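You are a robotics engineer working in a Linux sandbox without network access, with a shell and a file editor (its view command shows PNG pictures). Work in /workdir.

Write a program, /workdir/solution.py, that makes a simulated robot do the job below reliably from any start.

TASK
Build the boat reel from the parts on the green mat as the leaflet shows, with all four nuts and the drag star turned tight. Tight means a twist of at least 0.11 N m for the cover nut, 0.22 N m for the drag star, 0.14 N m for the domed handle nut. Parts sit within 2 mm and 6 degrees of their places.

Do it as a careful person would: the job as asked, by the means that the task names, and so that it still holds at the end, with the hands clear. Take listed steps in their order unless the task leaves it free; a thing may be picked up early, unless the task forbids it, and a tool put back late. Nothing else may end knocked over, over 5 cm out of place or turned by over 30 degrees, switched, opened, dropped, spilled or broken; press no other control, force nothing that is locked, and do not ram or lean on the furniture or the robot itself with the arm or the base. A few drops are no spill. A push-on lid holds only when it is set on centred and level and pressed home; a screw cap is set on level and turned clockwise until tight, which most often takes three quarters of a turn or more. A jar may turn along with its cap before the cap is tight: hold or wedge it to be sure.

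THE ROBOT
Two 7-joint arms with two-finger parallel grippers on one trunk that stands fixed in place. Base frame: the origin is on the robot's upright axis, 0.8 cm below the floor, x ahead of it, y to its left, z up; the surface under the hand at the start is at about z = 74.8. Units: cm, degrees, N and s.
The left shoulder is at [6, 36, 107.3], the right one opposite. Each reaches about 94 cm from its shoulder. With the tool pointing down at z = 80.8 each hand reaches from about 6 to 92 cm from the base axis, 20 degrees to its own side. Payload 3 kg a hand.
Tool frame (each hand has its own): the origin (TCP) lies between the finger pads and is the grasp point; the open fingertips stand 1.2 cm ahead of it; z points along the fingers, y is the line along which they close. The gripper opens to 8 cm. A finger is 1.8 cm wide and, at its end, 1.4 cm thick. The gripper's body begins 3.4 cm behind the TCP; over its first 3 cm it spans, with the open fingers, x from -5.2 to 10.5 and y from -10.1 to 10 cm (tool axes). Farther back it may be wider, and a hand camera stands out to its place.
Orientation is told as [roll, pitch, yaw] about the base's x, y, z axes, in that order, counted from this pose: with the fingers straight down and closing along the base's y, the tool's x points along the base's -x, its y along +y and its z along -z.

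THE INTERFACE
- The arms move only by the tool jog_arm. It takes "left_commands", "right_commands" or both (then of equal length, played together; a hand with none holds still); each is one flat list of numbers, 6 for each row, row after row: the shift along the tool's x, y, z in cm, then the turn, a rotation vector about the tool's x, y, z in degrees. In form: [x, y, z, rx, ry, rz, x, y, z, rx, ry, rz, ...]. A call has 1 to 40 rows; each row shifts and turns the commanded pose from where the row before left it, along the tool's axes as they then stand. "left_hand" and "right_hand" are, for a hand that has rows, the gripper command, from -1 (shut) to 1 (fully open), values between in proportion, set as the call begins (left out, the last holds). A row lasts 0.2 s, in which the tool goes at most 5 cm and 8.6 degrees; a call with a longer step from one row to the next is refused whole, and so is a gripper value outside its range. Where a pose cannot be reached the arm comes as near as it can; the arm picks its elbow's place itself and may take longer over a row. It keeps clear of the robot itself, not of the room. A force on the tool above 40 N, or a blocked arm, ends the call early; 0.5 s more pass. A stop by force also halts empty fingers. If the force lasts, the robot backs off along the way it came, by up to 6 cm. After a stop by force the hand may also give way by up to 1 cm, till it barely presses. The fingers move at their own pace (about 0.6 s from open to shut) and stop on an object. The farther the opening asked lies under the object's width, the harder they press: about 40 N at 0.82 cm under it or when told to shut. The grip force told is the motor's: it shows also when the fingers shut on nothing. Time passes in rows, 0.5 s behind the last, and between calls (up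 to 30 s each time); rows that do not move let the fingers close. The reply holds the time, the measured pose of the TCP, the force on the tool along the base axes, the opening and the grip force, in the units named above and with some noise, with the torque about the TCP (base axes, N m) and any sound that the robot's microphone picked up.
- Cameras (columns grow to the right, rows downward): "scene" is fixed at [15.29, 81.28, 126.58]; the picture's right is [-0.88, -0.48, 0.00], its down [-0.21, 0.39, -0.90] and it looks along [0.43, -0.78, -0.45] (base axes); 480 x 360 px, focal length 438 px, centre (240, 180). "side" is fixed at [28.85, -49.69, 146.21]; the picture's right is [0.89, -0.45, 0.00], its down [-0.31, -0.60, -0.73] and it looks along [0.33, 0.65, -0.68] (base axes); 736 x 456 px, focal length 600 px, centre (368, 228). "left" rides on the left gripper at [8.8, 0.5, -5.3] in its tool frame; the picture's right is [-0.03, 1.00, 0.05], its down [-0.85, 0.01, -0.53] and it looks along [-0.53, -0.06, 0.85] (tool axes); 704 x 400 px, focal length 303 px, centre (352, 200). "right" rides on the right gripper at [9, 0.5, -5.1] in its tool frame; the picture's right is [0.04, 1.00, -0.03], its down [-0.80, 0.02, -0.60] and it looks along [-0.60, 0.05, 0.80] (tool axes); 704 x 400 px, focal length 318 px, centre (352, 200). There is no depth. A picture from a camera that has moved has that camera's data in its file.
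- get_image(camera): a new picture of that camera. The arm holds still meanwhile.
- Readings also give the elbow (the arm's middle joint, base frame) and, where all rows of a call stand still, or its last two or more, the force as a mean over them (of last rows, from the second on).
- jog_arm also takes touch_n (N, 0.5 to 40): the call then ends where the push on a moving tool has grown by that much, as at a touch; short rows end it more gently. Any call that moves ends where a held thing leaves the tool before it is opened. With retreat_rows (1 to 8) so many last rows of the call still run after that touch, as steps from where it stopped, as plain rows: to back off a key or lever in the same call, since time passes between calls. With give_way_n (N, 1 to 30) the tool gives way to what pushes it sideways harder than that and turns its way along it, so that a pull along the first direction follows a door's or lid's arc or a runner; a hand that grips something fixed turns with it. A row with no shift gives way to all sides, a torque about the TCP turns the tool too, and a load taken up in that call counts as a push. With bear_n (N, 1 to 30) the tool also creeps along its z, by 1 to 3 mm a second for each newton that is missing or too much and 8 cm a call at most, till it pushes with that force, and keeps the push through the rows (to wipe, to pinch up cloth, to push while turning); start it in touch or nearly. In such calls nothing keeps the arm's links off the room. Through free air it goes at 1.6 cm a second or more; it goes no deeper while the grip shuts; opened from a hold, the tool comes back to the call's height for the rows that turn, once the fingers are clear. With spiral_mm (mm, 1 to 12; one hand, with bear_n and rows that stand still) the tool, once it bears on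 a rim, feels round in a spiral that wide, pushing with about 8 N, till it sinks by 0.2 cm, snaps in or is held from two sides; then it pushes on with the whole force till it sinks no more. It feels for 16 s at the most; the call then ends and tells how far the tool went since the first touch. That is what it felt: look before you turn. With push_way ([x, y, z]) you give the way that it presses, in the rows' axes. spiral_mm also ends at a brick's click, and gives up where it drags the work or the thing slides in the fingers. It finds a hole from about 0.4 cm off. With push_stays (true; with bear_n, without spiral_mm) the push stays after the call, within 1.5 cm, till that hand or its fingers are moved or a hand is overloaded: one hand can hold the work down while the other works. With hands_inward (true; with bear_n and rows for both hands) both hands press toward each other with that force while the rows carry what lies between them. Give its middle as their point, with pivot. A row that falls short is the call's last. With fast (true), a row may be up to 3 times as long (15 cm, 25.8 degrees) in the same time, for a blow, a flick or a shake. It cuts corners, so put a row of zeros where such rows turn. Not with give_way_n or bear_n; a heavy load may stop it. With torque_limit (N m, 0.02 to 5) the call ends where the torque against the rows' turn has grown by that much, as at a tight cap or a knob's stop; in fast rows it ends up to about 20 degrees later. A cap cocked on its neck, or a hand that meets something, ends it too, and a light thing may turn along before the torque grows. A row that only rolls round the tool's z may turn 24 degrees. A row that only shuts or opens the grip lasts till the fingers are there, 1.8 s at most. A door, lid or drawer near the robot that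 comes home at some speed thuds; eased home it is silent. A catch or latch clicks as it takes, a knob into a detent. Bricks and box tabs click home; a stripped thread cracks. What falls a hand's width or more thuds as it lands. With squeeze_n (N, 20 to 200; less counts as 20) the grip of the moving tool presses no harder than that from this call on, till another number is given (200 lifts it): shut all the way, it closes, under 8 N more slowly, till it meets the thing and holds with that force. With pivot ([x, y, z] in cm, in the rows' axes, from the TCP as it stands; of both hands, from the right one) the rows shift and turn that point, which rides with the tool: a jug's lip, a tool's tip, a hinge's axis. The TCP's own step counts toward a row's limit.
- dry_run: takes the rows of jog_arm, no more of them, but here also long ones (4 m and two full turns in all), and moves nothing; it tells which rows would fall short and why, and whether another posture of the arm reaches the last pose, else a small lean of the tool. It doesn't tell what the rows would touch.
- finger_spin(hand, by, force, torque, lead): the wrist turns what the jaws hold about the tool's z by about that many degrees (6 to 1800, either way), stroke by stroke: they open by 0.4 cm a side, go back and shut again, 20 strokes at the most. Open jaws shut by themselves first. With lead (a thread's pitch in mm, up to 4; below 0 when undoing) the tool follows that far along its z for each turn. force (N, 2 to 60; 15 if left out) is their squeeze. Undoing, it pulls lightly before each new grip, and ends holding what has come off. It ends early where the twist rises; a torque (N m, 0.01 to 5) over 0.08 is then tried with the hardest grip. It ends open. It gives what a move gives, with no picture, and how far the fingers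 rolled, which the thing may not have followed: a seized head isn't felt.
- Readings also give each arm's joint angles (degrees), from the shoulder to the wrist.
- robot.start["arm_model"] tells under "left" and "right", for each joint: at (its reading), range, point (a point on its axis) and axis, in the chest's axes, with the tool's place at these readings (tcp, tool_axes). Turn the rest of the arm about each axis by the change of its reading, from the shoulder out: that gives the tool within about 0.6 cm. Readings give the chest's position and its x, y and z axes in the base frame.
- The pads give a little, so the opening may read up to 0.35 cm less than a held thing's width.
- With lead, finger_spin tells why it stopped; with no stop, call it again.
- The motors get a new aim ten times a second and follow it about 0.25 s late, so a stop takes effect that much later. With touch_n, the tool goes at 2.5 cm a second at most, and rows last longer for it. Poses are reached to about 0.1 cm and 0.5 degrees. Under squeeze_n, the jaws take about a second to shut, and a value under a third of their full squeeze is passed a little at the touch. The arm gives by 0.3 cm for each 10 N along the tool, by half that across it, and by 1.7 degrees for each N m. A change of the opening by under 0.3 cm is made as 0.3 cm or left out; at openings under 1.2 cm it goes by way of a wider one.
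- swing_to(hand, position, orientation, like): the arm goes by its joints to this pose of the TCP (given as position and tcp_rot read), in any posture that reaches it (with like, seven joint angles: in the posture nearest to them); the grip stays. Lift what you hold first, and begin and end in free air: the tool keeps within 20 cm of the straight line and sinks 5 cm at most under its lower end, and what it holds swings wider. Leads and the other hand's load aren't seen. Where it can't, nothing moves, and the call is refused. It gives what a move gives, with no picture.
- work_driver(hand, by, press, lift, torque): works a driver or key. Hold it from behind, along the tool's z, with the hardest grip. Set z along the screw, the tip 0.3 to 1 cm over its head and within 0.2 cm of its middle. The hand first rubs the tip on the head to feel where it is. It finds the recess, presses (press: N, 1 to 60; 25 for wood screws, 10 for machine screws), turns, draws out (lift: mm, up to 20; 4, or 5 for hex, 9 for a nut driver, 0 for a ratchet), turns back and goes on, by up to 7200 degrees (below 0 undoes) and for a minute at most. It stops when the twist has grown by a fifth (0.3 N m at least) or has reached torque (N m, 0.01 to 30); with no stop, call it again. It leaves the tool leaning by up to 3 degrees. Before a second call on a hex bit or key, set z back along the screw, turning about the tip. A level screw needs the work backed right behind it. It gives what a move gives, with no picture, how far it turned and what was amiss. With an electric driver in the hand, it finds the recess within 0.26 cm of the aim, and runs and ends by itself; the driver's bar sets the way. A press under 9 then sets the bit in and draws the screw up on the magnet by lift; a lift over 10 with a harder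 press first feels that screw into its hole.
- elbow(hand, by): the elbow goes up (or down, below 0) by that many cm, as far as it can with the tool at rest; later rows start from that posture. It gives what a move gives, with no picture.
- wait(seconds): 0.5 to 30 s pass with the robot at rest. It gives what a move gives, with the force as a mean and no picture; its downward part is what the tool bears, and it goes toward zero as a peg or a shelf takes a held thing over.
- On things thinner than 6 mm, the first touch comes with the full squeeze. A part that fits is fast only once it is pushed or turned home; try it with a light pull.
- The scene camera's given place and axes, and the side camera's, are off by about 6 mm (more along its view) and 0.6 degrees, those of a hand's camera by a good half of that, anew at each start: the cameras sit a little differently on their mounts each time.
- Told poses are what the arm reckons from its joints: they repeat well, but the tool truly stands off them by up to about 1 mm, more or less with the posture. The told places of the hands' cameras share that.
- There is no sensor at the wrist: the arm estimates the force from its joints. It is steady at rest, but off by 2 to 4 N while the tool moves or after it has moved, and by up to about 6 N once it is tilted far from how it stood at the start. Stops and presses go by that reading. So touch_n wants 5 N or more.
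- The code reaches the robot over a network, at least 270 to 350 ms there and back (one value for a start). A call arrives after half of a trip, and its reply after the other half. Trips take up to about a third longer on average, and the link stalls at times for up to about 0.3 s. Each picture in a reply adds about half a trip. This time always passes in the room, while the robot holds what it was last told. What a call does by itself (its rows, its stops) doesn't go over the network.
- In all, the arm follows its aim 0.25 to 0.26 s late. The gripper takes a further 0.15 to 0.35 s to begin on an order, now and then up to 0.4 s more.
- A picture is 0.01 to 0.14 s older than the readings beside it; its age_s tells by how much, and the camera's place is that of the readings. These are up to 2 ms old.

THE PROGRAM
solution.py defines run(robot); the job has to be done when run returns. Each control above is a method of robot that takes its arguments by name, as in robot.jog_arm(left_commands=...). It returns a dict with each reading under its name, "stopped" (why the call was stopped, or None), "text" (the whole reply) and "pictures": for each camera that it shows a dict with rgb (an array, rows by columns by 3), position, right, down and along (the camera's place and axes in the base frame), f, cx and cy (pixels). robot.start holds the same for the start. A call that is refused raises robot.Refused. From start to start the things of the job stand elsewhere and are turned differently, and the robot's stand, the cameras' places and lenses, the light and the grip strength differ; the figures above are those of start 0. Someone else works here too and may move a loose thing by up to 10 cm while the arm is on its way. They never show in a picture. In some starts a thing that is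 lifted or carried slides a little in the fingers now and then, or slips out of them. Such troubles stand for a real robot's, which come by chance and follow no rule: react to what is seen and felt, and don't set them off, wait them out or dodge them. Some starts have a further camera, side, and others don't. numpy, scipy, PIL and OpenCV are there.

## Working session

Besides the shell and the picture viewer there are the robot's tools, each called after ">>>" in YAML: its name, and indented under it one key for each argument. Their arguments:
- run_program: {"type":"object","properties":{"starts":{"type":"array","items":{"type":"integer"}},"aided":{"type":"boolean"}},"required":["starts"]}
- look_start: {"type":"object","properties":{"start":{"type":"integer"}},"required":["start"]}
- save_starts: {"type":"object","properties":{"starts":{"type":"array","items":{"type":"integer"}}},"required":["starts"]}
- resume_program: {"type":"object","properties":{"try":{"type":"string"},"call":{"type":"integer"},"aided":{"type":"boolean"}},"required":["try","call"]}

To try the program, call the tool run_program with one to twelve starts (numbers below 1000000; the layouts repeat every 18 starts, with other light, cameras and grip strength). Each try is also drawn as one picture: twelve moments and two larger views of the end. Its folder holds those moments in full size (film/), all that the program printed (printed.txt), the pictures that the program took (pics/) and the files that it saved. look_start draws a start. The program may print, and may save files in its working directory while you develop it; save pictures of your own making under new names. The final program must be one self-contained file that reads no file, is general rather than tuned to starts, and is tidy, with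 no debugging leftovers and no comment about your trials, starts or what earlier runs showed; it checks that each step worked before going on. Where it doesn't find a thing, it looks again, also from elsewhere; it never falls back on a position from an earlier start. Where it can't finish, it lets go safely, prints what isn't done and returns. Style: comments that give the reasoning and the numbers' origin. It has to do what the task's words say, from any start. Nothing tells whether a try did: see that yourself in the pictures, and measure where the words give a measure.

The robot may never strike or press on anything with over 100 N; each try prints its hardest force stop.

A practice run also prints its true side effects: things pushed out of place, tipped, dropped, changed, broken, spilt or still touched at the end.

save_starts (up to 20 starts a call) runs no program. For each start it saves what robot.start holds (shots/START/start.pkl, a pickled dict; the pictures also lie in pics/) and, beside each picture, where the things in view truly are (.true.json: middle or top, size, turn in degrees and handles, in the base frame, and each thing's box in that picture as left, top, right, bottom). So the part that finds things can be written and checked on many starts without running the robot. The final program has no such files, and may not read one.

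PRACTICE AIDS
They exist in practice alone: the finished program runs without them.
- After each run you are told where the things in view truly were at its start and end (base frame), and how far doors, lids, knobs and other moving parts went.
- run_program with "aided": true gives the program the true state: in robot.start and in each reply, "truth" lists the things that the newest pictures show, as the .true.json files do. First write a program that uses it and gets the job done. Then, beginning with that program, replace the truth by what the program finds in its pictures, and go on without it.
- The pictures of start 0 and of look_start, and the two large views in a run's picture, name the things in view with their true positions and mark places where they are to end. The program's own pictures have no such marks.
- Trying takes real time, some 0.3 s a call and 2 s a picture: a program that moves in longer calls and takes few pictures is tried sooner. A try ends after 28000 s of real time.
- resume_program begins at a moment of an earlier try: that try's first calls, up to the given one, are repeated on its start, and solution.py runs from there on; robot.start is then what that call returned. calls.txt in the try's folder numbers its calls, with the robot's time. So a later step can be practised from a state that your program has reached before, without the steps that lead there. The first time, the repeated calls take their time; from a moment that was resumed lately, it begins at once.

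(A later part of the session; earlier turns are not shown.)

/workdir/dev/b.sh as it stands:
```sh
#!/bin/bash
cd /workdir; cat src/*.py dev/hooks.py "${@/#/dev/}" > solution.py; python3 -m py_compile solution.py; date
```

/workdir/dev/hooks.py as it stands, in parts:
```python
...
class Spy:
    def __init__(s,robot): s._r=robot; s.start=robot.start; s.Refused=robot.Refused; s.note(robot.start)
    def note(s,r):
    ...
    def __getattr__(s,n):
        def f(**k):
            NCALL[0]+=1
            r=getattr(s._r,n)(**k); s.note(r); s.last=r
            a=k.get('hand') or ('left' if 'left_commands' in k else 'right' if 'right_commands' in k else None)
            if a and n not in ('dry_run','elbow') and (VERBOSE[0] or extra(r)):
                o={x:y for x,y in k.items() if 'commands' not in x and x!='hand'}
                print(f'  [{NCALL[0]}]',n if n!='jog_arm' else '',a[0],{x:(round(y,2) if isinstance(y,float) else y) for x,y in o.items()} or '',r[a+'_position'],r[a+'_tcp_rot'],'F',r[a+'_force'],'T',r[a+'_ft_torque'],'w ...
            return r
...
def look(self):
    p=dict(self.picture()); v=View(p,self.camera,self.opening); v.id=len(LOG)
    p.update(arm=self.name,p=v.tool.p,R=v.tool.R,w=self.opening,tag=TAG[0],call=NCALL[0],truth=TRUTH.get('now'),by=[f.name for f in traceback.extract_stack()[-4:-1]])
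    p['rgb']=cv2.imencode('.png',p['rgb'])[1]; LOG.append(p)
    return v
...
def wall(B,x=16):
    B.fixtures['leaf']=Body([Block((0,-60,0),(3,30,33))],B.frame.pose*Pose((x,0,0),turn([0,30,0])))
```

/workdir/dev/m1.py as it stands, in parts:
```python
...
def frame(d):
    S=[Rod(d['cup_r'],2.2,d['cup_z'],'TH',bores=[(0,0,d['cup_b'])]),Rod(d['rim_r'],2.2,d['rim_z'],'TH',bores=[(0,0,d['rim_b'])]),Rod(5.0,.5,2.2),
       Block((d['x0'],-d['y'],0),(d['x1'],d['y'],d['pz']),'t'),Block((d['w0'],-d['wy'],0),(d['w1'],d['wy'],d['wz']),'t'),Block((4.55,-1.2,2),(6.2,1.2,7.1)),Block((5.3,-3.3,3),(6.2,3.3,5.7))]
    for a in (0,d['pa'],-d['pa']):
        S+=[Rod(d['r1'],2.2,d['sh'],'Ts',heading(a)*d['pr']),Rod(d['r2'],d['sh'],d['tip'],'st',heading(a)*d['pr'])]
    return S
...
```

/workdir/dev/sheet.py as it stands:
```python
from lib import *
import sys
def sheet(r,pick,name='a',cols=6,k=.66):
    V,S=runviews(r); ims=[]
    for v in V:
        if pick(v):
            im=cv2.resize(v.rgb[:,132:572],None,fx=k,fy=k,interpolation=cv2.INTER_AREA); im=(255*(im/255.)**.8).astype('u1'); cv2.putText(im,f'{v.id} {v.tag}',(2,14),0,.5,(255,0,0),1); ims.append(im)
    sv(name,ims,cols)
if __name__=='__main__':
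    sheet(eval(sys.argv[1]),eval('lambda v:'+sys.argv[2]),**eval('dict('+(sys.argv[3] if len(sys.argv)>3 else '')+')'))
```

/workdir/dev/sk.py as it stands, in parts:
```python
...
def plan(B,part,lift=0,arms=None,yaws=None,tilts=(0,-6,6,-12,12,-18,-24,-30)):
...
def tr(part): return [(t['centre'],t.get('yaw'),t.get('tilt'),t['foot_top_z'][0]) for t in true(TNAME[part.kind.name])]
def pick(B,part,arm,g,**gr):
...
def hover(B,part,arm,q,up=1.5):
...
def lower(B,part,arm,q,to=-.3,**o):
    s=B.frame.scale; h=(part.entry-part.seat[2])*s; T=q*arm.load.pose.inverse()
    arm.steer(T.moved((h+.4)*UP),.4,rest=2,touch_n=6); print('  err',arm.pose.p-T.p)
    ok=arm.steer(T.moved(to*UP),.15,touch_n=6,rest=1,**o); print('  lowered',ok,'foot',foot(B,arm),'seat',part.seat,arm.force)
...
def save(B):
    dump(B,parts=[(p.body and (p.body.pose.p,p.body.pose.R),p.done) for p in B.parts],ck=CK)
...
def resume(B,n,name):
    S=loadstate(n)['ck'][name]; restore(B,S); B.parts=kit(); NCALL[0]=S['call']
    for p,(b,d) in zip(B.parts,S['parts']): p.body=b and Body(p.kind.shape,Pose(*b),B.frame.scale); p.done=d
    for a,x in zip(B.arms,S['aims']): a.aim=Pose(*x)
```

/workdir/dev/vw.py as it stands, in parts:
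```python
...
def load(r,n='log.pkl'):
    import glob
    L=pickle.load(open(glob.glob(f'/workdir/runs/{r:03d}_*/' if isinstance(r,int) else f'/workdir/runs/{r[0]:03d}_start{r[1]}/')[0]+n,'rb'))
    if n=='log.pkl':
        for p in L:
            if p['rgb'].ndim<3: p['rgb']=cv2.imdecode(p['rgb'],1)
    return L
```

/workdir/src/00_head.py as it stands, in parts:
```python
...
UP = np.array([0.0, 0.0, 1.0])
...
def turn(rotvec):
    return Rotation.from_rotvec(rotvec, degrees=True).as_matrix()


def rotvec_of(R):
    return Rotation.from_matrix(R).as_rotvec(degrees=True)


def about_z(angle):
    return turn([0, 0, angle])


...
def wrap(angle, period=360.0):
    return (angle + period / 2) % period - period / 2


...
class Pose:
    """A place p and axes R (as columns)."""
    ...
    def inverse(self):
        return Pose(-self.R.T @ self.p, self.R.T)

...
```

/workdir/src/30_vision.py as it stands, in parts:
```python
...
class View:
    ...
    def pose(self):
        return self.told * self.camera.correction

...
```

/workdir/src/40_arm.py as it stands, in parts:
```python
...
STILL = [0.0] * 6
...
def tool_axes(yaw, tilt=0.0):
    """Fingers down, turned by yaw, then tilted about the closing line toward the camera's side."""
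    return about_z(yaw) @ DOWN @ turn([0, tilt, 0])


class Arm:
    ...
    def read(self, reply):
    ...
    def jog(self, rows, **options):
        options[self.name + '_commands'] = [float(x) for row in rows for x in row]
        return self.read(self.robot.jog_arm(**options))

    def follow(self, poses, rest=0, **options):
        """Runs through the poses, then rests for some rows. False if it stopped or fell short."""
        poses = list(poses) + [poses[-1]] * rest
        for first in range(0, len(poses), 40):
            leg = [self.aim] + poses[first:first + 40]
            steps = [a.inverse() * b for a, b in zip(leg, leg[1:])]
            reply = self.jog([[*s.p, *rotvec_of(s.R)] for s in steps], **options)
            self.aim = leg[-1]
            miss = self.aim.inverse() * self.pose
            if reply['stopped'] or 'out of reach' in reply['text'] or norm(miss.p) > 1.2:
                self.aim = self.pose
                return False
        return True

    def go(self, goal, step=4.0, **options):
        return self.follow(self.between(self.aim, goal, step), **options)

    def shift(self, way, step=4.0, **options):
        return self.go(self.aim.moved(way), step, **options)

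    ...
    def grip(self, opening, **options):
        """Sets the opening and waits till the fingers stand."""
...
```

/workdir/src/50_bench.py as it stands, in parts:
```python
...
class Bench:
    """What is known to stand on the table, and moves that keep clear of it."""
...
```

>>> resume_program:
  try: "010_start16"
  call: 252
  aided: true

```text
start 16: the program ran to its end; ended at 706 s after 89 calls; force stops 0; side effects: boat nut0 is still touched; picture: runs/013_start16/film.png
truly, at the start (base frame, cm): red sealed bearing middle [52.3, -5.1, 75.3], turned 72.0 degrees; boat reel spool middle [61.1, -15.6, 78.5], turned -98.0 degrees; gear bridge middle [52.5, 25.8, 78.3], turned 89.0 degrees; pinion gear middle [45.8, 6.3, 75.6], turned -21.0 degrees; dark ratchet wheel middle [61.1, -24.4, 76.9], turned -77.0 degrees; brass drive gear middle [54.5, 12.7, 75.3], turned -20.0 degrees; carbon drag disc middle [53.7, -23.3, 76.8], turned -90.0 degrees; pressure plate middle [77.3, 0.6, 75.3], turned -13.0 degrees; gear cover middle [76.0, 25.9, 76.6], turned -21.0 degrees; white spacer sleeve middle [44.0, -23.1, 75.6], turned -2.0 degrees; twin grip handle middle [44.4, -10.7, 76.3], turned -136.0 degrees; cover nut middle [58.0, -5.7, 75.4], turned 17.0 degrees; cover nut middle [68.4, 20.5, 75.4], turned -165.0 degrees; cover nut middle [41.6, -17.7, 75.4], turned -38.0 degrees; drag star middle [51.2, 5.3, 75.3], turned 93.0 degrees; domed handle nut middle [51.0, -1.7, 75.5], turned 58.0 degrees
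truly, at the end (base frame, cm): boat reel spool middle [65.4, 2.8, 80.8], turned -97.0 degrees; gear bridge middle [65.4, 2.9, 85.6], turned -99.0 degrees; brass drive gear middle [63.0, 3.3, 83.4], turned -62.0 degrees; pressure plate middle [77.3, 0.6, 75.3], turned -13.0 degrees; gear cover middle [65.4, 2.9, 84.3], turned -99.0 degrees; white spacer sleeve middle [44.0, -23.1, 75.6], turned -2.0 degrees; twin grip handle middle [44.4, -10.7, 76.3], turned -136.0 degrees; cover nut middle [69.4, 2.1, 85.6], turned 19.0 degrees; cover nut middle [68.4, 20.5, 75.4], turned -165.0 degrees; cover nut middle [41.6, -17.7, 75.4], turned -38.0 degrees; drag star middle [51.2, 5.3, 75.3], turned 93.0 degrees; domed handle nut middle [51.0, -1.7, 75.5], turned 58.0 degrees; boat reel leaflet middle [94.6, -1.1, 87.1], turned -92.0 degrees; boat reel parts board middle [57.9, -19.0, 76.0], turned -98.0 degrees; black post cap middle [47.3, -60.9, 75.5], turned -86.0 degrees; empty purple spool middle [36.5, -69.9, 76.8], turned -99.0 degrees
3.1] F [-1.5, -0.5, 0.3] T [0.08, -0.24, 0.04] w 1.43 17.2 
    nut ([69.4, 2.1, 85.6], 55.0, 0, 85.0) 140
  [311]  l  [69.41, 2.18, 87.07] [0.0, 0.3, 45.3] F [-0.3, -0.4, 1.2] T [0.06, -0.1, 0.09] w 1.45 18.1 
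    nut ([69.4, 2.1, 85.6], 55.0, 0, 85.0) 147
  [313]  l  [69.41, 2.17, 87.07] [0.0, 0.2, 37.4] F [1.2, -0.7, -0.2] T [-0.06, 0.01, 0.0] w 1.45 18.1 
    nut ([69.4, 2.1, 85.6], 54.0, 0, 85.0) 155
  [315]  l  [69.42, 2.17, 87.07] [0.0, 0.2, 29.1] F [1.1, -1.2, 0.3] T [0.05, 0.17, 0.13] w 1.45 18.1 
    nut ([69.4, 2.1, 85.6], 54.0, 0, 85.0) 162
  [317]  l  [69.45, 2.18, 87.07] [0.0, 0.2, 21.2] F [0.8, -1.0, 1.8] T [-0.08, -0.06, 0.11] w 1.45 18.4 
    nut ([69.4, 2.1, 85.6], 53.0, 0, 85.0) 169
  [319]  l  [69.41, 2.16, 87.07] [-0.2, 0.1, 13.2] F [0.5, -0.7, 1.1] T [0.05, -0.15, 0.0] w 1.43 17.9 
    nut ([69.4, 2.1, 85.6], 53.0, 0, 85.0) 177
  [321]  l  [69.4, 2.15, 87.07] [0.0, 0.2, 5.2] F [1.3, -0.6, 1.6] T [0.12, -0.08, 0.03] w 1.43 17.7 
    nut ([69.4, 2.1, 85.6], 53.0, 0, 85.0) 185
  [323]  l {'squeeze_n': 200, 'left_hand': -1.0} [69.4, 2.15, 87.07] [0.0, 0.2, 5.2] F [0.4, -0.1, 2.1] T [0.02, -0.07, 0.06] w 1.4 36.5 
  [324]  l  [69.4, 2.16, 87.07] [0.0, 0.2, 5.2] F [-0.8, 1.5, 2.9] T [-0.06, -0.1, 0.07] w 1.4 36.0 
  [325]  l  [69.4, 2.15, 87.07] [0.0, 0.2, -6.8] F [-2.5, -0.8, 1.0] T [0.06, -0.21, 0.08] w 1.4 35.5 
    nut ([69.4, 2.1, 85.6], 44.0, 0, 85.0) 199
  [327]  l  [69.4, 2.15, 87.07] [-0.2, 0.0, -18.8] F [0.2, -0.5, 0.6] T [-0.07, -0.19, 0.18] w 1.43 36.4 
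    nut ([69.4, 2.1, 85.6], 37.0, 0, 85.0) 206
  [329]  l  [69.38, 2.16, 87.07] [-0.1, 0.1, -30.7] F [-2.6, -1.0, 0.7] T [-0.02, -0.05, 0.24] w 1.43 36.0 
    nut ([69.4, 2.1, 85.6], 29.0, 0, 85.0) 213
  [331]  l  [69.39, 2.14, 87.07] [-0.1, -0.1, -42.8] F [0.2, -1.4, 0.7] T [-0.06, -0.26, 0.01] w 1.43 35.7 
    nut ([69.4, 2.1, 85.6], 23.0, 0, 85.0) 221
  [333]  l  [69.39, 2.15, 87.07] [0.0, -0.1, -54.6] F [0.5, -1.5, 0.1] T [0.06, -0.02, 0.11] w 1.43 36.6 
    nut ([69.4, 2.1, 85.6], 23.0, 0, 85.0) 228
  [335]  l  [69.38, 2.17, 87.07] [0.0, -0.2, -66.8] F [1.5, -0.2, 0.8] T [-0.11, -0.14, 0.26] w 1.4 36.5 
    nut ([69.4, 2.1, 85.6], 22.0, 0, 85.0) 235
  [337]  l  [69.38, 2.19, 87.07] [0.0, -0.2, -78.8] F [1.6, -1.0, 0.6] T [-0.1, -0.02, 0.24] w 1.43 35.6 
    nut ([69.4, 2.1, 85.6], 22.0, 0, 85.0) 242
  [339]  l  [69.39, 2.2, 87.07] [-0.1, -0.1, -90.8] F [3.1, -0.3, 0.1] T [0.09, -0.16, 0.12] w 1.43 35.9 
    nut ([69.4, 2.1, 85.6], 19.0, 0, 85.0) 250
249.55094623565674 [340]
```

```bash
cd /workdir && sed -n 12,46p runs/013_start16/printed.txt | cut -c1-200
```

```text
  [269]  l {'touch_n': 6} [69.38, 2.15, 87.79] [-0.1, 0.0, 52.7] F [1.2, -0.5, 2.1] T [0.05, 0.14, 0.16] w 1.43 36.1 
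  err [0.03 0.01 1.22]
  [270]  l {'touch_n': 6} [69.34, 2.12, 87.16] [0.0, 0.1, 53.2] F [-0.6, -0.5, 2.5] T [0.25, -0.14, 0.1] w 1.43 36.1 stopped in row 8 (left hand): TOUCH
  lowered False foot [ 4.26 -0.02 11.3 ] seat [ 4.28  0.   10.6 ] [-0.6 -0.5  2.5]
    nut ([69.4, 2.1, 86.1], 53.0, 0, 85.5) 23
  [272]  l {'left_hand': -1.0, 'squeeze_n': 20} [69.42, 2.17, 87.1] [0.2, -0.2, -162.9] F [0.0, 0.8, 3.7] T [0.1, -0.15, 0.06] w 1.45 22.6 
    nut ([69.4, 2.1, 86.0], -162.0, 0, 85.5) 27
  [275]  l {'left_hand': -1.0, 'squeeze_n': 20} [69.37, 2.15, 86.99] [0.0, -0.3, -163.0] F [0.5, -0.2, 1.0] T [-0.13, -0.13, 0.0] w 1.48 17.6 
    nut ([69.4, 2.1, 86.0], -18.0, 0, 85.4) 35
  [278]  l {'left_hand': -1.0, 'squeeze_n': 20} [69.36, 2.14, 87.02] [0.1, -0.3, -163.2] F [-2.9, -2.4, 1.7] T [0.19, -0.15, -0.04] w 1.48 16.5 
    nut ([69.4, 2.1, 85.9], 125.0, 0, 85.4) 42
  [281]  l {'left_hand': -1.0, 'squeeze_n': 20} [69.3, 2.11, 87.04] [0.0, -0.2, -163.3] F [-2.7, -2.7, 0.1] T [0.37, -0.01, 0.06] w 1.48 21.6 
    nut ([69.4, 2.2, 85.9], -89.0, 0, 85.3) 49
  [284]  l {'left_hand': -1.0, 'squeeze_n': 20} [69.34, 2.14, 87.02] [0.0, 0.0, -163.0] F [-1.6, -2.9, 0.2] T [0.11, -0.07, -0.02] w 1.48 17.4 
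    nut ([69.4, 2.2, 85.9], 55.0, 0, 85.3) 56
  [287]  l {'left_hand': -1.0, 'squeeze_n': 20} [69.37, 2.13, 87.04] [0.1, -0.3, -163.4] F [-2.3, -1.1, 1.7] T [-0.02, -0.03, 0.19] w 1.45 18.9 
    nut ([69.4, 2.1, 85.8], -161.0, 0, 85.2) 63
  [290]  l {'left_hand': -1.0, 'squeeze_n': 20} [69.37, 2.11, 86.97] [0.1, -0.3, -163.2] F [0.2, -2.6, 2.3] T [0.03, -0.02, -0.03] w 1.48 18.4 
    nut ([69.4, 2.1, 85.8], -17.0, 0, 85.2) 70
  [293]  l {'left_hand': -1.0, 'squeeze_n': 20} [69.31, 2.11, 87.0] [0.3, -0.3, -163.4] F [-0.5, -2.7, 1.3] T [-0.05, -0.1, 0.06] w 1.45 20.1 
    nut ([69.4, 2.1, 85.7], 127.0, 0, 85.2) 78
  [296]  l {'left_hand': -1.0, 'squeeze_n': 20} [69.34, 2.14, 87.04] [0.4, -0.3, -163.1] F [-0.9, -3.5, -0.6] T [0.05, -0.12, 0.12] w 1.45 18.4 
    nut ([69.4, 2.1, 85.7], -86.0, 0, 85.1) 85
  [299]  l {'left_hand': -1.0, 'squeeze_n': 20} [69.36, 2.14, 87.07] [0.3, -0.4, -163.1] F [-0.1, -2.5, 0.5] T [0.09, 0.17, 0.05] w 1.43 19.4 
    nut ([69.4, 2.1, 85.6], 58.0, 0, 85.1) 96
  [302]  l {'left_hand': -1.0, 'squeeze_n': 20} [69.36, 2.13, 87.07] [0.0, -0.1, -163.4] F [-1.4, -2.2, 1.4] T [0.13, -0.08, -0.05] w 1.43 17.5 
    nut ([69.4, 2.1, 85.6], -158.0, 0, 85.0) 112
  [305]  l {'left_hand': -1.0, 'squeeze_n': 20} [69.44, 2.16, 87.11] [0.1, -0.1, -163.1] F [-0.2, -1.1, 4.0] T [0.18, -0.16, 0.11] w 1.44 20.9 
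    nut ([69.4, 2.1, 85.6], 55.0, 0, 85.0) 128
  [308]  l {'squeeze_n': 20, 'left_hand': -1.0} [69.42, 2.19, 87.07] [-0.1, 0.2, 53.1] F [-1.0, -0.5, -0.1] T [0.03, -0.29, 0.03] w 1.43 17.5 
  [309]  l  [69.42, 2.19, 87.07] [-0.1, 0.2, 53.1] F [-1.5, -0.5, 0.3] T [0.08, -0.24, 0.04] w 1.43 17.2 
    nut ([69.4, 2.1, 85.6], 55.0, 0, 85.0) 140
  [311]  l  [69.41, 2.18, 87.07] [0.0, 0.3, 45.3] F [-0.3, -0.4, 1.2] T [0.06, -0.1, 0.09] w 1.45 18.1 
    nut ([69.4, 2.1, 85.6], 55.0, 0, 85.0) 147
  [313]  l  [69.41, 2.17, 87.07] [0.0, 0.2, 37.4] F [1.2, -0.7, -0.2] T [-0.06, 0.01, 0.0] w 1.45 18.1 
```

```bash
cd /workdir && sed -n 268,280p runs/013_start16/calls.txt | cut -c1-420; head -3 runs/013_start16/calls.txt | cut -c1-300
```

```text
268 553.6 s jog_arm
269 554.0 s get_image
270 556.2 s jog_arm
271 558.7 s jog_arm
272 559.1 s get_image
273 562.9 s jog_arm
274 563.3 s get_image
275 566.9 s jog_arm
276 572.1 s jog_arm
277 572.5 s get_image
278 576.7 s jog_arm
279 581.2 s jog_arm
280 581.5 s get_image
1 0.2 s get_image
2 2.1 s get_image
3 7.1 s jog_arm
```

```bash
cd /workdir/dev && python3 sheet.py "13" "v.id in (6,8,12,16,18,30)" "cols=3,k=1"
```

```text
(no output)
```

View /workdir/v/a.png

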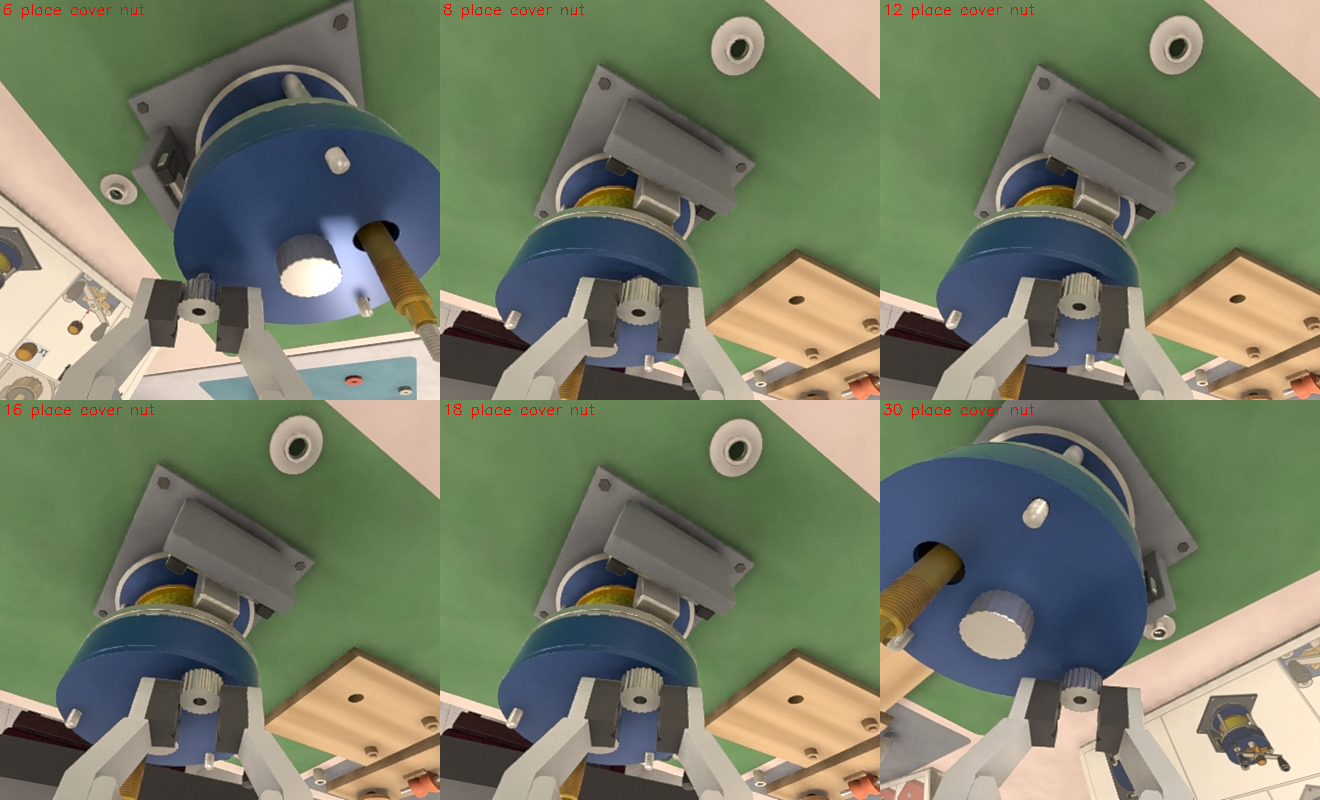

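```bash
cd /workdir && cat > dev/e8.py <<'EOF'
def run(robot):
    robot=Spy(robot); B=Bench(robot); L,R=B.arms; t=time.time()
    try:
        resume(B,(10,16),9); wall(B); part=B.parts[9]; s=B.frame.scale
        VERBOSE[0]=True
        R.jog([STILL]*3)
        for row in ([0,0,-.004,0,0,0],[0,0,-.004,0,0,0],[0,0,-.014,0,0,0],[0,0,-.014,0,0,0],[0,0,0,0,0,.04],[0,0,0,0,0,.04]):
            print(row); R.jog([row]*38+[STILL]*2)
        for d in (-.004,-.014,-.04):
            print('roll',d)
            try: R.jog([[0,0,d,0,0,15],[0,0,d,0,0,-15]]*19+[STILL]*2)
            except robot.Refused as e: print(e)
        R.aim=R.pose
        VERBOSE[0]=False
        arm,g,q=plan(B,part,arms=[L],tilts=[0]); rel=B.frame.pose.inverse()*q*Pose(R=about_z(100)); pick(B,part,arm,g); q=hover(B,part,arm,B.frame.pose*rel); VERBOSE[0]=True; lower(B,part,arm,q)
        c=arm.aim.p-.1*UP; y0=wrap(arm.aim.yaw+180); H=arm.name+'_hand'; A=216
        def yaw(): arm.look(); print('    nut',tr(part)[0],round(time.time()-t)); return tr(part)[0][1]
        for i in range(10):
            P=[arm.aim]+[Pose(c,tool_axes(y0-a)) for a in np.linspace(0,A,11)]
            ok=arm.follow(P,rest=2,**{H:-1.},squeeze_n=20); a=A; c=c-UP*.05
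            VERBOSE[0]=False
            arm.follow([arm.aim]+[Pose(arm.aim.p,arm.aim.R@about_z(-b)) for b in np.linspace(0,a,11)[1:]],**{H:(1.66*s+.7)/4-1}); VERBOSE[0]=True
        yaw(); home=arm.aim
        for by in (60,100,120,140,120,120):
            r=robot.finger_spin(hand=arm.name,by=by,torque=.15,lead=.8); arm.read(r); arm.aim=arm.pose; print(arm.joints,r['time_s']); yaw()
            arm.go(home)
        arm.grip(0,squeeze_n=200)
        for i in range(3): arm.read(robot.wait(seconds=2))
        for i in range(3):
            arm.follow([Pose(arm.aim.p,arm.aim.R@about_z(b)) for b in (6,12,18,24)]); arm.read(robot.wait(seconds=2)); yaw()
        print(time.time()-t,NCALL)
    finally: save(B)
EOF
sed -i "s/a=k.get('hand') or ('left' if 'left_commands' in k/a=k.get('hand') or (getattr(s,'_a',None) if n=='wait' else 'left' if 'left_commands' in k/; s/            if a and n not in ('dry_run','elbow')/            s._a=a or s._a\n            if a and n not in ('dry_run','elbow')/; s/def __init__(s,robot): s._r=robot;/def __init__(s,robot): s._r=robot; s._a=None;/" dev/hooks.py
dev/b.sh sk.py e8.py
```

```text
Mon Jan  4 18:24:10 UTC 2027
```

>>> resume_program:
  try: "010_start16"
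  call: 252
  aided: true

```text
start 16: the program ran to its end; ended at 850 s after 82 calls; force stops 0; side effects: boat nut0 is still touched; picture: runs/014_start16/film.png
truly, at the start (base frame, cm): red sealed bearing middle [52.3, -5.1, 75.3], turned 72.0 degrees; boat reel spool middle [61.1, -15.6, 78.5], turned -98.0 degrees; gear bridge middle [52.5, 25.8, 78.3], turned 89.0 degrees; pinion gear middle [45.8, 6.3, 75.6], turned -21.0 degrees; dark ratchet wheel middle [61.1, -24.4, 76.9], turned -77.0 degrees; brass drive gear middle [54.5, 12.7, 75.3], turned -20.0 degrees; carbon drag disc middle [53.7, -23.3, 76.8], turned -90.0 degrees; pressure plate middle [77.3, 0.6, 75.3], turned -13.0 degrees; gear cover middle [76.0, 25.9, 76.6], turned -21.0 degrees; white spacer sleeve middle [44.0, -23.1, 75.6], turned -2.0 degrees; twin grip handle middle [44.4, -10.7, 76.3], turned -136.0 degrees; cover nut middle [58.0, -5.7, 75.4], turned 17.0 degrees; cover nut middle [68.4, 20.5, 75.4], turned -165.0 degrees; cover nut middle [41.6, -17.7, 75.4], turned -38.0 degrees; drag star middle [51.2, 5.3, 75.3], turned 93.0 degrees; domed handle nut middle [51.0, -1.7, 75.5], turned 58.0 degrees
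truly, at the end (base frame, cm): boat reel spool middle [65.4, 2.8, 80.8], turned -97.0 degrees; gear bridge middle [65.4, 2.9, 85.6], turned -99.0 degrees; brass drive gear middle [63.0, 3.3, 83.4], turned -62.0 degrees; pressure plate middle [77.3, 0.6, 75.3], turned -13.0 degrees; gear cover middle [65.4, 2.9, 84.3], turned -99.0 degrees; white spacer sleeve middle [44.0, -23.1, 75.6], turned -2.0 degrees; twin grip handle middle [44.4, -10.7, 76.3], turned -136.0 degrees; cover nut middle [69.4, 2.1, 85.6], turned 17.0 degrees; cover nut middle [68.4, 20.5, 75.4], turned -165.0 degrees; drag star middle [51.2, 5.3, 75.3], turned 93.0 degrees; domed handle nut middle [51.0, -1.7, 75.5], turned 58.0 degrees; boat reel leaflet middle [94.6, -1.1, 87.1], turned -92.0 degrees; boat reel parts board middle [57.9, -19.0, 76.0], turned -98.0 degrees; empty purple spool middle [36.5, -69.9, 76.8], turned -99.0 degrees; black post cap middle [47.3, -60.9, 75.5], turned -86.0 degrees; brass tension nut middle [40.4, -52.9, 75.5], turned -105.0 degrees
0.1, -0.7, 1.4] T [0.09, -0.33, 0.18] w 2.46 0.0 fingers rolled: 140.0 | strokes: 3
[ 18.2  44.4  12.5  84.5 -11.   52.3  -8.8] 778.1
    nut ([69.4, 2.1, 85.6], 46.0, 0, 85.0) 224
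  [313]  l  [69.37, 2.13, 86.6] [0.2, 0.2, 53.0] F [0.9, 0.1, 0.1] T [0.05, 0.01, 0.14] w 2.46 0.1 
  [314] finger_spin l {'by': 120, 'torque': 0.15, 'lead': 0.8} [69.35, 2.2, 86.63] [0.0, 0.1, -67.1] F [0.4, -0.2, 0.3] T [0.05, -0.12, 0.15] w 2.5 0.1 fingers rolled: 120.0 | strokes: 2
[ 15.2  44.9  16.5  84.3 -14.6  53.1 -31.2] 793.0
    nut ([69.4, 2.1, 85.6], 44.0, 0, 85.0) 250
  [316]  l  [69.35, 2.17, 86.62] [0.1, 0.1, 53.2] F [-0.2, -0.3, 0.0] T [0.05, -0.22, 0.04] w 2.5 0.0 
  [317] finger_spin l {'by': 120, 'torque': 0.15, 'lead': 0.8} [69.33, 2.2, 86.57] [0.0, -0.3, -39.9] F [-0.1, 0.0, 0.2] T [0.0, -0.18, 0.12] w 2.48 0.0 fingers rolled: 120.0 | strokes: 3
[ 19.   44.   11.4  84.9 -10.   51.8  -6.4] 818.0
    nut ([69.4, 2.1, 85.6], 41.0, 0, 85.0) 293
  [319]  l  [69.33, 2.19, 86.59] [0.2, 0.0, 52.9] F [1.0, 0.0, 0.7] T [0.01, -0.06, 0.19] w 2.48 0.1 
  [320]  l {'squeeze_n': 200, 'left_hand': -1.0} [69.37, 2.17, 86.6] [0.2, 0.0, 52.8] F [1.4, -0.4, 0.8] T [-0.12, -0.16, 0.21] w 1.45 35.9 
  [321]  l  [69.37, 2.17, 86.6] [0.2, 0.0, 52.8] F [2.4, -1.5, 0.7] T [0.04, -0.08, 0.14] w 1.45 35.6 
  [322] wait l {'seconds': 2} [69.37, 2.17, 86.6] [0.1, 0.0, 52.8] F [2.4, -1.2, 0.8] T [-0.04, -0.13, 0.16] w 1.45 35.9 
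  [323] wait l {'seconds': 2} [69.37, 2.17, 86.6] [0.2, 0.0, 52.8] F [3.4, -1.7, 0.5] T [-0.06, -0.07, 0.16] w 1.45 36.5 
  [324] wait l {'seconds': 2} [69.37, 2.17, 86.6] [0.1, 0.0, 52.8] F [1.6, -0.8, 1.0] T [-0.16, -0.18, 0.22] w 1.45 36.3 
  [325]  l  [69.35, 2.15, 86.6] [0.1, 0.3, 29.1] F [-1.9, 0.3, 2.7] T [0.04, -0.4, 0.24] w 1.43 36.6 
  [326] wait l {'seconds': 2} [69.35, 2.15, 86.6] [0.1, 0.3, 29.1] F [-2.3, 0.1, 2.0] T [-0.14, -0.48, 0.19] w 1.43 35.4 
    nut ([69.4, 2.1, 85.6], 35.0, 0, 85.0) 344
  [328]  l  [69.42, 2.17, 86.6] [0.0, 0.1, 5.2] F [3.5, 0.1, 1.6] T [-0.07, -0.14, 0.22] w 1.45 36.6 
  [329] wait l {'seconds': 2} [69.42, 2.17, 86.6] [0.0, 0.1, 5.0] F [3.0, 0.9, 1.8] T [-0.01, -0.22, 0.12] w 1.45 35.6 
    nut ([69.4, 2.1, 85.6], 20.0, 0, 85.0) 358
  [331]  l  [69.4, 2.16, 86.6] [0.0, 0.0, -18.9] F [-0.4, 0.4, 0.6] T [0.1, -0.22, 0.14] w 1.45 35.7 
  [332] wait l {'seconds': 2} [69.4, 2.16, 86.6] [-0.1, 0.0, -19.0] F [-0.5, 0.0, 0.4] T [0.13, -0.3, 0.09] w 1.45 36.3 
    nut ([69.4, 2.1, 85.6], 17.0, 0, 85.0) 371
370.83533811569214 [333]
```

```bash
cd /workdir && head -50 runs/014_start16/printed.txt | cut -c1-260
```

```text
  [253]  r  [40.43, -60.12, 108.82] [0.0, -0.1, -35.1] F [1.3, -0.1, -1.0] T [-0.02, 0.0, -0.02] w 2.1 0.1 
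[0, 0, -0.004, 0, 0, 0]
  [254]  r  [40.43, -60.11, 108.82] [0.0, -0.1, -35.1] F [1.4, 0.0, -0.9] T [-0.04, 0.02, -0.01] w 2.1 0.1 
[0, 0, -0.004, 0, 0, 0]
  [255]  r  [40.43, -60.12, 108.82] [0.0, -0.1, -35.1] F [1.3, 0.0, -0.8] T [-0.05, 0.01, -0.02] w 2.1 0.1 
[0, 0, -0.014, 0, 0, 0]
  [256]  r  [40.42, -60.09, 109.22] [0.0, -0.1, -35.1] F [-0.4, 0.2, 1.0] T [-0.04, -0.2, -0.12] w 2.1 0.0 
[0, 0, -0.014, 0, 0, 0]
  [257]  r  [40.4, -60.1, 109.62] [0.0, -0.1, -35.1] F [0.0, 0.8, -0.3] T [-0.04, -0.08, -0.11] w 2.1 0.0 
[0, 0, 0, 0, 0, 0.04]
  [258]  r  [40.4, -60.1, 109.63] [0.0, -0.1, -36.6] F [0.2, 0.4, -0.1] T [0.0, -0.05, -0.06] w 2.1 0.0 
[0, 0, 0, 0, 0, 0.04]
  [259]  r  [40.41, -60.1, 109.63] [0.0, -0.1, -38.1] F [0.4, 0.2, 1.2] T [0.12, 0.0, -0.09] w 2.1 0.0 
roll -0.004
  [260]  r  [40.41, -60.11, 109.57] [0.0, -0.2, -38.3] F [0.2, -0.7, -1.2] T [0.01, -0.02, 0.09] w 2.1 0.2 
roll -0.014
  [261]  r  [40.4, -60.08, 109.92] [0.1, -0.1, -38.3] F [1.4, 0.4, 0.2] T [-0.03, 0.12, 0.05] w 2.1 0.2 
roll -0.04
  [262]  r  [40.38, -60.1, 111.5] [0.0, -0.2, -38.2] F [0.9, -0.9, 1.3] T [0.2, 0.16, 0.13] w 2.1 0.0 
plan cover nut left cost 4.62 yaw 0 tilt 0 place yaw -38 clear 1.11 0.21
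  truth [([58.0, -5.7, 75.4], 17.0, 0, 74.8), ([68.4, 20.5, 75.4], -165.0, 0, 74.8)]
  A [58.07 -5.59 74.8 ] 0.88
  B [57.94 -5.63 75.02] 0.91
  C [57.94 -5.62 75.01] 0.92 tool err [-0.    0.01 -0.  ]
  D [57.93 -5.57 75.01] 0.81 w 1.51 36.2 [ 0.8  0.7 -0.2]
  load [0.   0.01 1.47] want [0.   0.   1.44]
  held [0.01 0.01 1.47] 0.81
  held6 [-0.07  0.    1.52] [ 0.12 -0.09  0.  ] 0.77 [([69.3, 2.1, 87.8], 53.0, 0, 87.3), ([68.4, 20.5, 75.4], -165.0, 0, 74.8)] [69.29  2.14 87.44]
  frame [-0.02 -0.    0.07] 0.08
  frame [0.   0.   0.04] -0.03
  [279]  l {'touch_n': 6} [69.37, 2.17, 87.72] [0.0, 0.0, 53.0] F [0.3, 0.0, 1.9] T [0.15, -0.07, 0.24] w 1.43 36.1 
  err [-0.    0.02  1.18]
  [280]  l {'touch_n': 6} [69.38, 2.17, 87.15] [-0.3, 0.3, 53.0] F [1.6, 0.0, 1.2] T [0.15, 0.01, 0.21] w 1.43 36.1 stopped in row 8 (left hand): TOUCH
  lowered False foot [ 4.29  0.01 11.29] seat [ 4.28  0.   10.6 ] [1.6 0.  1.2]
  [281]  l {'left_hand': -1.0, 'squeeze_n': 20} [69.37, 2.14, 87.1] [0.0, 0.0, -163.3] F [-0.4, 0.0, 3.9] T [-0.04, -0.15, 0.13] w 1.45 22.2 
  [283]  l {'left_hand': -1.0, 'squeeze_n': 20} [69.31, 2.12, 86.99] [-0.1, -0.2, -163.4] F [-3.5, -1.1, -0.6] T [0.21, -0.19, 0.12] w 1.48 17.8 
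  [285]  l {'left_hand': -1.0, 'squeeze_n': 20} [69.35, 2.14, 86.95] [0.0, -0.1, -163.7] F [-1.9, -0.2, -0.6] T [0.08, -0.12, 0.07] w 1.48 17.3 
  [287]  l {'left_hand': -1.0, 'squeeze_n': 20} [69.41, 2.17, 86.88] [0.0, -0.3, -163.2] F [0.5, -0.7, 0.7] T [0.09, -0.11, 0.08] w 1.48 17.3 
  [289]  l {'left_hand': -1.0, 'squeeze_n': 20} [69.34, 2.15, 86.81] [-0.1, 0.0, -163.6] F [-3.0, 1.0, 0.7] T [-0.05, -0.1, -0.08] w 1.48 16.8 
  [291]  l {'left_hand': -1.0, 'squeeze_n': 20} [69.37, 2.16, 86.8] [-0.2, 0.0, -163.1] F [-0.3, -1.3, -1.6] T [0.01, -0.24, 0.07] w 1.45 18.7 
  [293]  l {'left_hand': -1.0, 'squeeze_n': 20} [69.3, 2.13, 86.71] [-0.1, -0.3, -163.8] F [-2.4, -2.0, 0.7] T [-0.04, -0.08, 0.09] w 1.48 17.5 
  [295]  l {'left_hand': -1.0, 'squeeze_n': 20} [69.29, 2.11, 86.71] [-0.1, -0.1, -163.7] F [-2.6, -2.2, 1.4] T [0.04, -0.1, 0.14] w 1.48 17.1 
  [297]  l {'left_hand': -1.0, 'squeeze_n': 20} [69.32, 2.13, 86.62] [-0.2, -0.4, -163.7] F [-2.2, -3.4, 0.2] T [0.1, 0.03, 0.09] w 1.48 21.8 
  [299]  l {'left_hand': -1.0, 'squeeze_n': 20} [69.29, 2.13, 86.58] [-0.3, -0.3, -163.5] F [-3.1, -1.7, 2.1] T [-0.01, -0.07, 0.03] w 1.45 17.8 
    nut ([69.4, 2.1, 85.6], 57.0, 0, 85.1) 113
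  [302] finger_spin l {'by': 60, 'torque': 0.15, 'lead': 0.8} [69.38, 2.12, 86.56] [0.0, 0.1, -7.4] F [1.9, 0.7, 1.8] T [0.02, 0.14, 0.09] w 2.46 0.1 fingers rolled: 60.0 | strokes: 1
[ 17.9  44.5  13.   84.2 -11.4  52.6  26.9] 727.4
    nut ([69.4, 2.1, 85.6], -4.0, 0, 85.1) 127
  [304]  l  [69.44, 2.09, 86.56] [0.1, 0.1, 53.3] F [0.6, 0.0, -0.3] T [-0.02, -0.22, 0.12] w 2.46 0.1 
  [305] finger_spin l {'by': 100, 'torque': 0.15, 'lead': 0.8} [69.37, 2.17, 86.54] [0.2, 0.1, -47.0] F [1.1, -0.7, -0.2] T [0.16, -0.1, 0.15] w 2.49 0.0 fingers rolled: 100.0 | strokes: 2
```

```bash
cd /workdir && sed -n 50,64p runs/014_start16/printed.txt | cut -c1-300
```

```text
  [305] finger_spin l {'by': 100, 'torque': 0.15, 'lead': 0.8} [69.37, 2.17, 86.54] [0.2, 0.1, -47.0] F [1.1, -0.7, -0.2] T [0.16, -0.1, 0.15] w 2.49 0.0 fingers rolled: 100.0 | strokes: 2
[ 15.2  45.   16.5  84.3 -14.8  52.9 -10.8] 738.6
    nut ([69.4, 2.1, 85.6], -104.0, 0, 85.0) 145
  [307]  l  [69.4, 2.17, 86.55] [-0.2, 0.2, 53.4] F [-0.2, -0.9, 0.4] T [0.18, -0.29, 0.0] w 2.49 0.1 
  [308] finger_spin l {'by': 120, 'torque': 0.15, 'lead': 0.8} [69.36, 2.18, 86.53] [-0.2, 0.0, -67.0] F [-0.3, -0.3, 0.6] T [0.0, -0.21, 0.13] w 2.5 0.0 fingers rolled: 120.0 | strokes: 2
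[ 14.3  45.2  17.6  84.2 -15.3  53.1 -30.7] 751.2
    nut ([69.4, 2.1, 85.6], 137.0, 0, 85.0) 164
  [310]  l  [69.36, 2.2, 86.47] [-0.1, 0.2, 53.2] F [-0.4, 0.1, 0.6] T [0.11, -0.4, 0.05] w 2.5 0.1 
  [311] finger_spin l {'by': 140, 'torque': 0.15, 'lead': 0.8} [69.36, 2.16, 86.5] [0.0, -0.1, -42.9] F [-0.1, -0.7, 1.4] T [0.09, -0.33, 0.18] w 2.46 0.0 fingers rolled: 140.0 | strokes: 3
[ 18.2  44.4  12.5  84.5 -11.   52.3  -8.8] 778.1
    nut ([69.4, 2.1, 85.6], 46.0, 0, 85.0) 224
  [313]  l  [69.37, 2.13, 86.6] [0.2, 0.2, 53.0] F [0.9, 0.1, 0.1] T [0.05, 0.01, 0.14] w 2.46 0.1 
  [314] finger_spin l {'by': 120, 'torque': 0.15, 'lead': 0.8} [69.35, 2.2, 86.63] [0.0, 0.1, -67.1] F [0.4, -0.2, 0.3] T [0.05, -0.12, 0.15] w 2.5 0.1 fingers rolled: 120.0 | strokes: 2
[ 15.2  44.9  16.5  84.3 -14.6  53.1 -31.2] 793.0
    nut ([69.4, 2.1, 85.6], 44.0, 0, 85.0) 250
```

```bash
cd /workdir && python3 - <<'EOF'
s=open('src/40_arm.py').read()
old=s[s.index("        for first in range(0, len(poses), 40):"):s.index("            miss = self.aim.inverse() * self.pose")]
new='''        for first in range(0, len(poses), 40):
            rows = []
            for pose in poses[first:first + 40]:
                # jog_arm keeps two decimals; what a row loses by that is made up in the next.
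                step = self.aim.inverse() * pose
                rows.append(np.round([*step.p, *rotvec_of(step.R)], 2))
                self.aim = self.aim * Pose(rows[-1][:3], turn(rows[-1][3:]))
            reply = self.jog(rows, **options)
'''
open('src/40_arm.py','w').write(s.replace(old,new))
EOF
cat > dev/e8.py <<'EOF'
def run(robot):
    robot=Spy(robot); B=Bench(robot); L,R=B.arms; t=time.time()
    try:
        resume(B,(10,16),9); wall(B); part=B.parts[9]; s=B.frame.scale
        arm,g,q=plan(B,part,arms=[L],tilts=[0]); rel=B.frame.pose.inverse()*q*Pose(R=about_z(100)); pick(B,part,arm,g); q=hover(B,part,arm,B.frame.pose*rel); VERBOSE[0]=True; lower(B,part,arm,q)
        c=(q*arm.load.pose.inverse()).p; c[2]=arm.aim.p[2]-.1; y0=wrap(arm.aim.yaw+180); H=arm.name+'_hand'; A=216
        def yaw(): arm.look(); print('    nut',tr(part)[0],round(time.time()-t)); return tr(part)[0][1]
        def stroke(A,n,lim,follow=True):
            nonlocal c
            VERBOSE[0]=False; arm.grip(0); VERBOSE[0]=True
            P=[Pose(c-UP*.08*a/360*follow,tool_axes(y0-a)) for a in np.linspace(0,A,n+1)]
            ok=arm.follow(P,torque_limit=lim); a=(y0-arm.pose.yaw-180+20)%360-20; c=c-UP*.08*a/360*follow
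            VERBOSE[0]=False
            arm.follow([arm.aim]+[Pose(c,tool_axes(y0-b)) for b in np.linspace(a,0,int(a/22)+2)],**{H:(1.66*s+.7)/4-1}); VERBOSE[0]=True
            return a
        tot=0
        for i in range(30):
            tot+=stroke(216,10,(.3,.2,.15,.12)[i%4])
            if tot>2200: break
        yaw(); print(tot)
        for lim in (.3,.3,.25,.2,.15,.25,.3,.4,.5):
            stroke(160,8,lim,False); yaw()
        for lim in (.15,.2,.3):
            stroke(40,10,lim,False); yaw()
        for n in (12,18,24,30):
            arm.grip(0); arm.shift(1.2*UP,.2,touch_n=n); arm.grip(2.4); arm.go(Pose(c,arm.aim.R))
        print(time.time()-t,NCALL)
    finally: save(B)
EOF
dev/b.sh sk.py e8.py
```

```text
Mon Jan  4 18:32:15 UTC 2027
```

>>> resume_program:
  try: "010_start16"
  call: 252
  aided: true

```text
start 16: the program ran to its end; ended at 842 s after 160 calls; force stops 0; side effects: the hand isn't clear of boat bridge; picture: runs/015_start16/film.png
truly, at the start (base frame, cm): red sealed bearing middle [52.3, -5.1, 75.3], turned 72.0 degrees; boat reel spool middle [61.1, -15.6, 78.5], turned -98.0 degrees; gear bridge middle [52.5, 25.8, 78.3], turned 89.0 degrees; pinion gear middle [45.8, 6.3, 75.6], turned -21.0 degrees; dark ratchet wheel middle [61.1, -24.4, 76.9], turned -77.0 degrees; brass drive gear middle [54.5, 12.7, 75.3], turned -20.0 degrees; carbon drag disc middle [53.7, -23.3, 76.8], turned -90.0 degrees; pressure plate middle [77.3, 0.6, 75.3], turned -13.0 degrees; gear cover middle [76.0, 25.9, 76.6], turned -21.0 degrees; white spacer sleeve middle [44.0, -23.1, 75.6], turned -2.0 degrees; twin grip handle middle [44.4, -10.7, 76.3], turned -136.0 degrees; cover nut middle [58.0, -5.7, 75.4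], turned 17.0 degrees; cover nut middle [68.4, 20.5, 75.4], turned -165.0 degrees; cover nut middle [41.6, -17.7, 75.4], turned -38.0 degrees; drag star middle [51.2, 5.3, 75.3], turned 93.0 degrees; domed handle nut middle [51.0, -1.7, 75.5], turned 58.0 degrees
truly, at the end (base frame, cm): boat reel spool middle [65.4, 2.8, 80.8], turned -97.0 degrees; gear bridge middle [65.4, 2.9, 85.6], turned -99.0 degrees; brass drive gear middle [63.0, 3.3, 83.4], turned -62.0 degrees; pressure plate middle [77.3, 0.6, 75.3], turned -13.0 degrees; gear cover middle [65.4, 2.9, 84.3], turned -99.0 degrees; white spacer sleeve middle [44.0, -23.1, 75.6], turned -2.0 degrees; twin grip handle middle [44.4, -10.7, 76.3], turned -136.0 degrees; cover nut middle [69.4, 2.1, 85.5], turned -7.0 degrees; cover nut middle [68.4, 20.5, 75.4], turned -165.0 degrees; drag star middle [51.2, 5.3, 75.3], turned 93.0 degrees; domed handle nut middle [51.0, -1.7, 75.5], turned 58.0 degrees; boat reel leaflet middle [94.6, -1.1, 87.1], turned -92.0 degrees; boat reel parts board middle [57.9, -19.0, 76.0], turned -98.0 degrees; black post cap middle [47.3, -60.9, 75.5], turned -86.0 degrees; empty purple spool middle [36.5, -69.9, 76.8], turned -99.0 degrees; brass tension nut middle [40.4, -52.9, 75.5], turned -105.0 degrees
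.02] w 1.45 36.2 
    nut ([69.4, 2.1, 85.5], -8.0, 0, 85.0) 378
  [392]  l {'left_hand': -1.0} [69.32, 2.09, 86.62] [0.1, 0.0, 53.7] F [-2.1, 2.2, 2.2] T [-0.13, -0.1, -0.02] w 1.45 35.7 
  [393]  l  [69.32, 2.09, 86.62] [0.1, 0.0, 53.7] F [-2.3, 2.5, 2.2] T [-0.08, -0.01, 0.02] w 1.45 36.3 
  [394]  l {'touch_n': 12} [69.32, 2.09, 86.63] [0.1, 0.0, 53.7] F [-0.8, 1.0, 1.0] T [-0.01, 0.02, -0.01] w 1.45 36.4 stopped in row 5 (left hand): TOUCH
  [395]  l {'left_hand': -0.4} [69.32, 2.09, 86.62] [0.1, 0.0, 53.7] F [1.3, 0.0, 0.4] T [-0.07, -0.05, 0.0] w 2.44 0.1 
  [396]  l  [69.39, 2.24, 86.62] [0.1, 0.0, 53.7] F [0.2, -0.3, 0.7] T [-0.03, -0.18, -0.01] w 2.44 0.1 
  [397]  l {'left_hand': -1.0} [69.41, 2.22, 86.63] [0.1, 0.0, 53.7] F [1.3, -0.6, 0.5] T [-0.04, -0.22, -0.02] w 1.45 35.6 
  [398]  l  [69.41, 2.22, 86.62] [0.1, 0.0, 53.7] F [2.4, -1.4, 0.6] T [0.07, -0.04, -0.04] w 1.45 36.2 
  [399]  l {'touch_n': 18} [69.41, 2.22, 86.63] [0.1, 0.0, 53.7] F [0.9, -0.2, 0.5] T [-0.21, -0.3, -0.04] w 1.45 36.5 stopped in row 7 (left hand): TOUCH
  [400]  l {'left_hand': -0.4} [69.31, 2.19, 86.62] [0.1, 0.0, 53.7] F [1.6, 0.2, 0.5] T [-0.1, -0.08, 0.04] w 2.44 0.1 
  [401]  l  [69.31, 2.19, 86.62] [0.1, 0.0, 53.7] F [1.5, 0.2, 0.6] T [-0.11, -0.1, 0.04] w 2.44 0.0 
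  [402]  l {'left_hand': -1.0} [69.34, 2.08, 86.64] [0.1, 0.0, 53.6] F [2.6, -0.5, 0.3] T [-0.02, -0.11, 0.03] w 1.45 36.2 
  [403]  l  [69.34, 2.08, 86.64] [0.1, 0.0, 53.6] F [3.2, -0.9, 0.1] T [-0.02, -0.09, 0.03] w 1.45 35.5 
  [404]  l {'touch_n': 24} [69.34, 2.08, 86.64] [0.4, 0.1, 53.6] F [5.7, -0.7, -0.1] T [-0.13, -0.13, 0.03] w 1.45 36.6 stopped in row 7 (left hand): TOUCH
  [405]  l {'left_hand': -0.4} [69.34, 2.08, 86.65] [0.4, 0.1, 53.5] F [1.1, 0.9, -0.1] T [-0.06, -0.14, 0.07] w 2.46 0.1 
  [406]  l  [69.3, 2.18, 86.64] [0.4, 0.1, 53.5] F [1.2, 0.3, 0.6] T [0.0, -0.11, 0.08] w 2.46 0.1 
  [407]  l {'left_hand': -1.0} [69.35, 2.12, 86.66] [-0.2, 0.0, 53.5] F [2.3, -1.6, 1.2] T [-0.02, -0.14, -0.03] w 1.45 36.0 
  [408]  l  [69.36, 2.12, 86.66] [-0.2, 0.0, 53.5] F [2.5, -2.0, 1.3] T [-0.02, -0.15, -0.03] w 1.45 36.1 
  [409]  l {'touch_n': 30} [69.35, 2.12, 86.67] [0.1, 0.1, 53.5] F [14.6, -8.3, -20.9] T [-0.14, -0.27, -0.05] w 1.47 35.8 
  [410]  l {'left_hand': -0.4} [69.36, 2.12, 86.68] [0.0, 0.0, 53.5] F [0.1, 0.3, -0.1] T [-0.11, -0.21, -0.02] w 2.46 0.1 
  [411]  l  [69.21, 2.18, 86.71] [0.0, 0.0, 53.5] F [0.2, -0.5, -0.8] T [0.0, -0.2, -0.02] w 2.46 0.0 
448.65566992759705 [411]
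```

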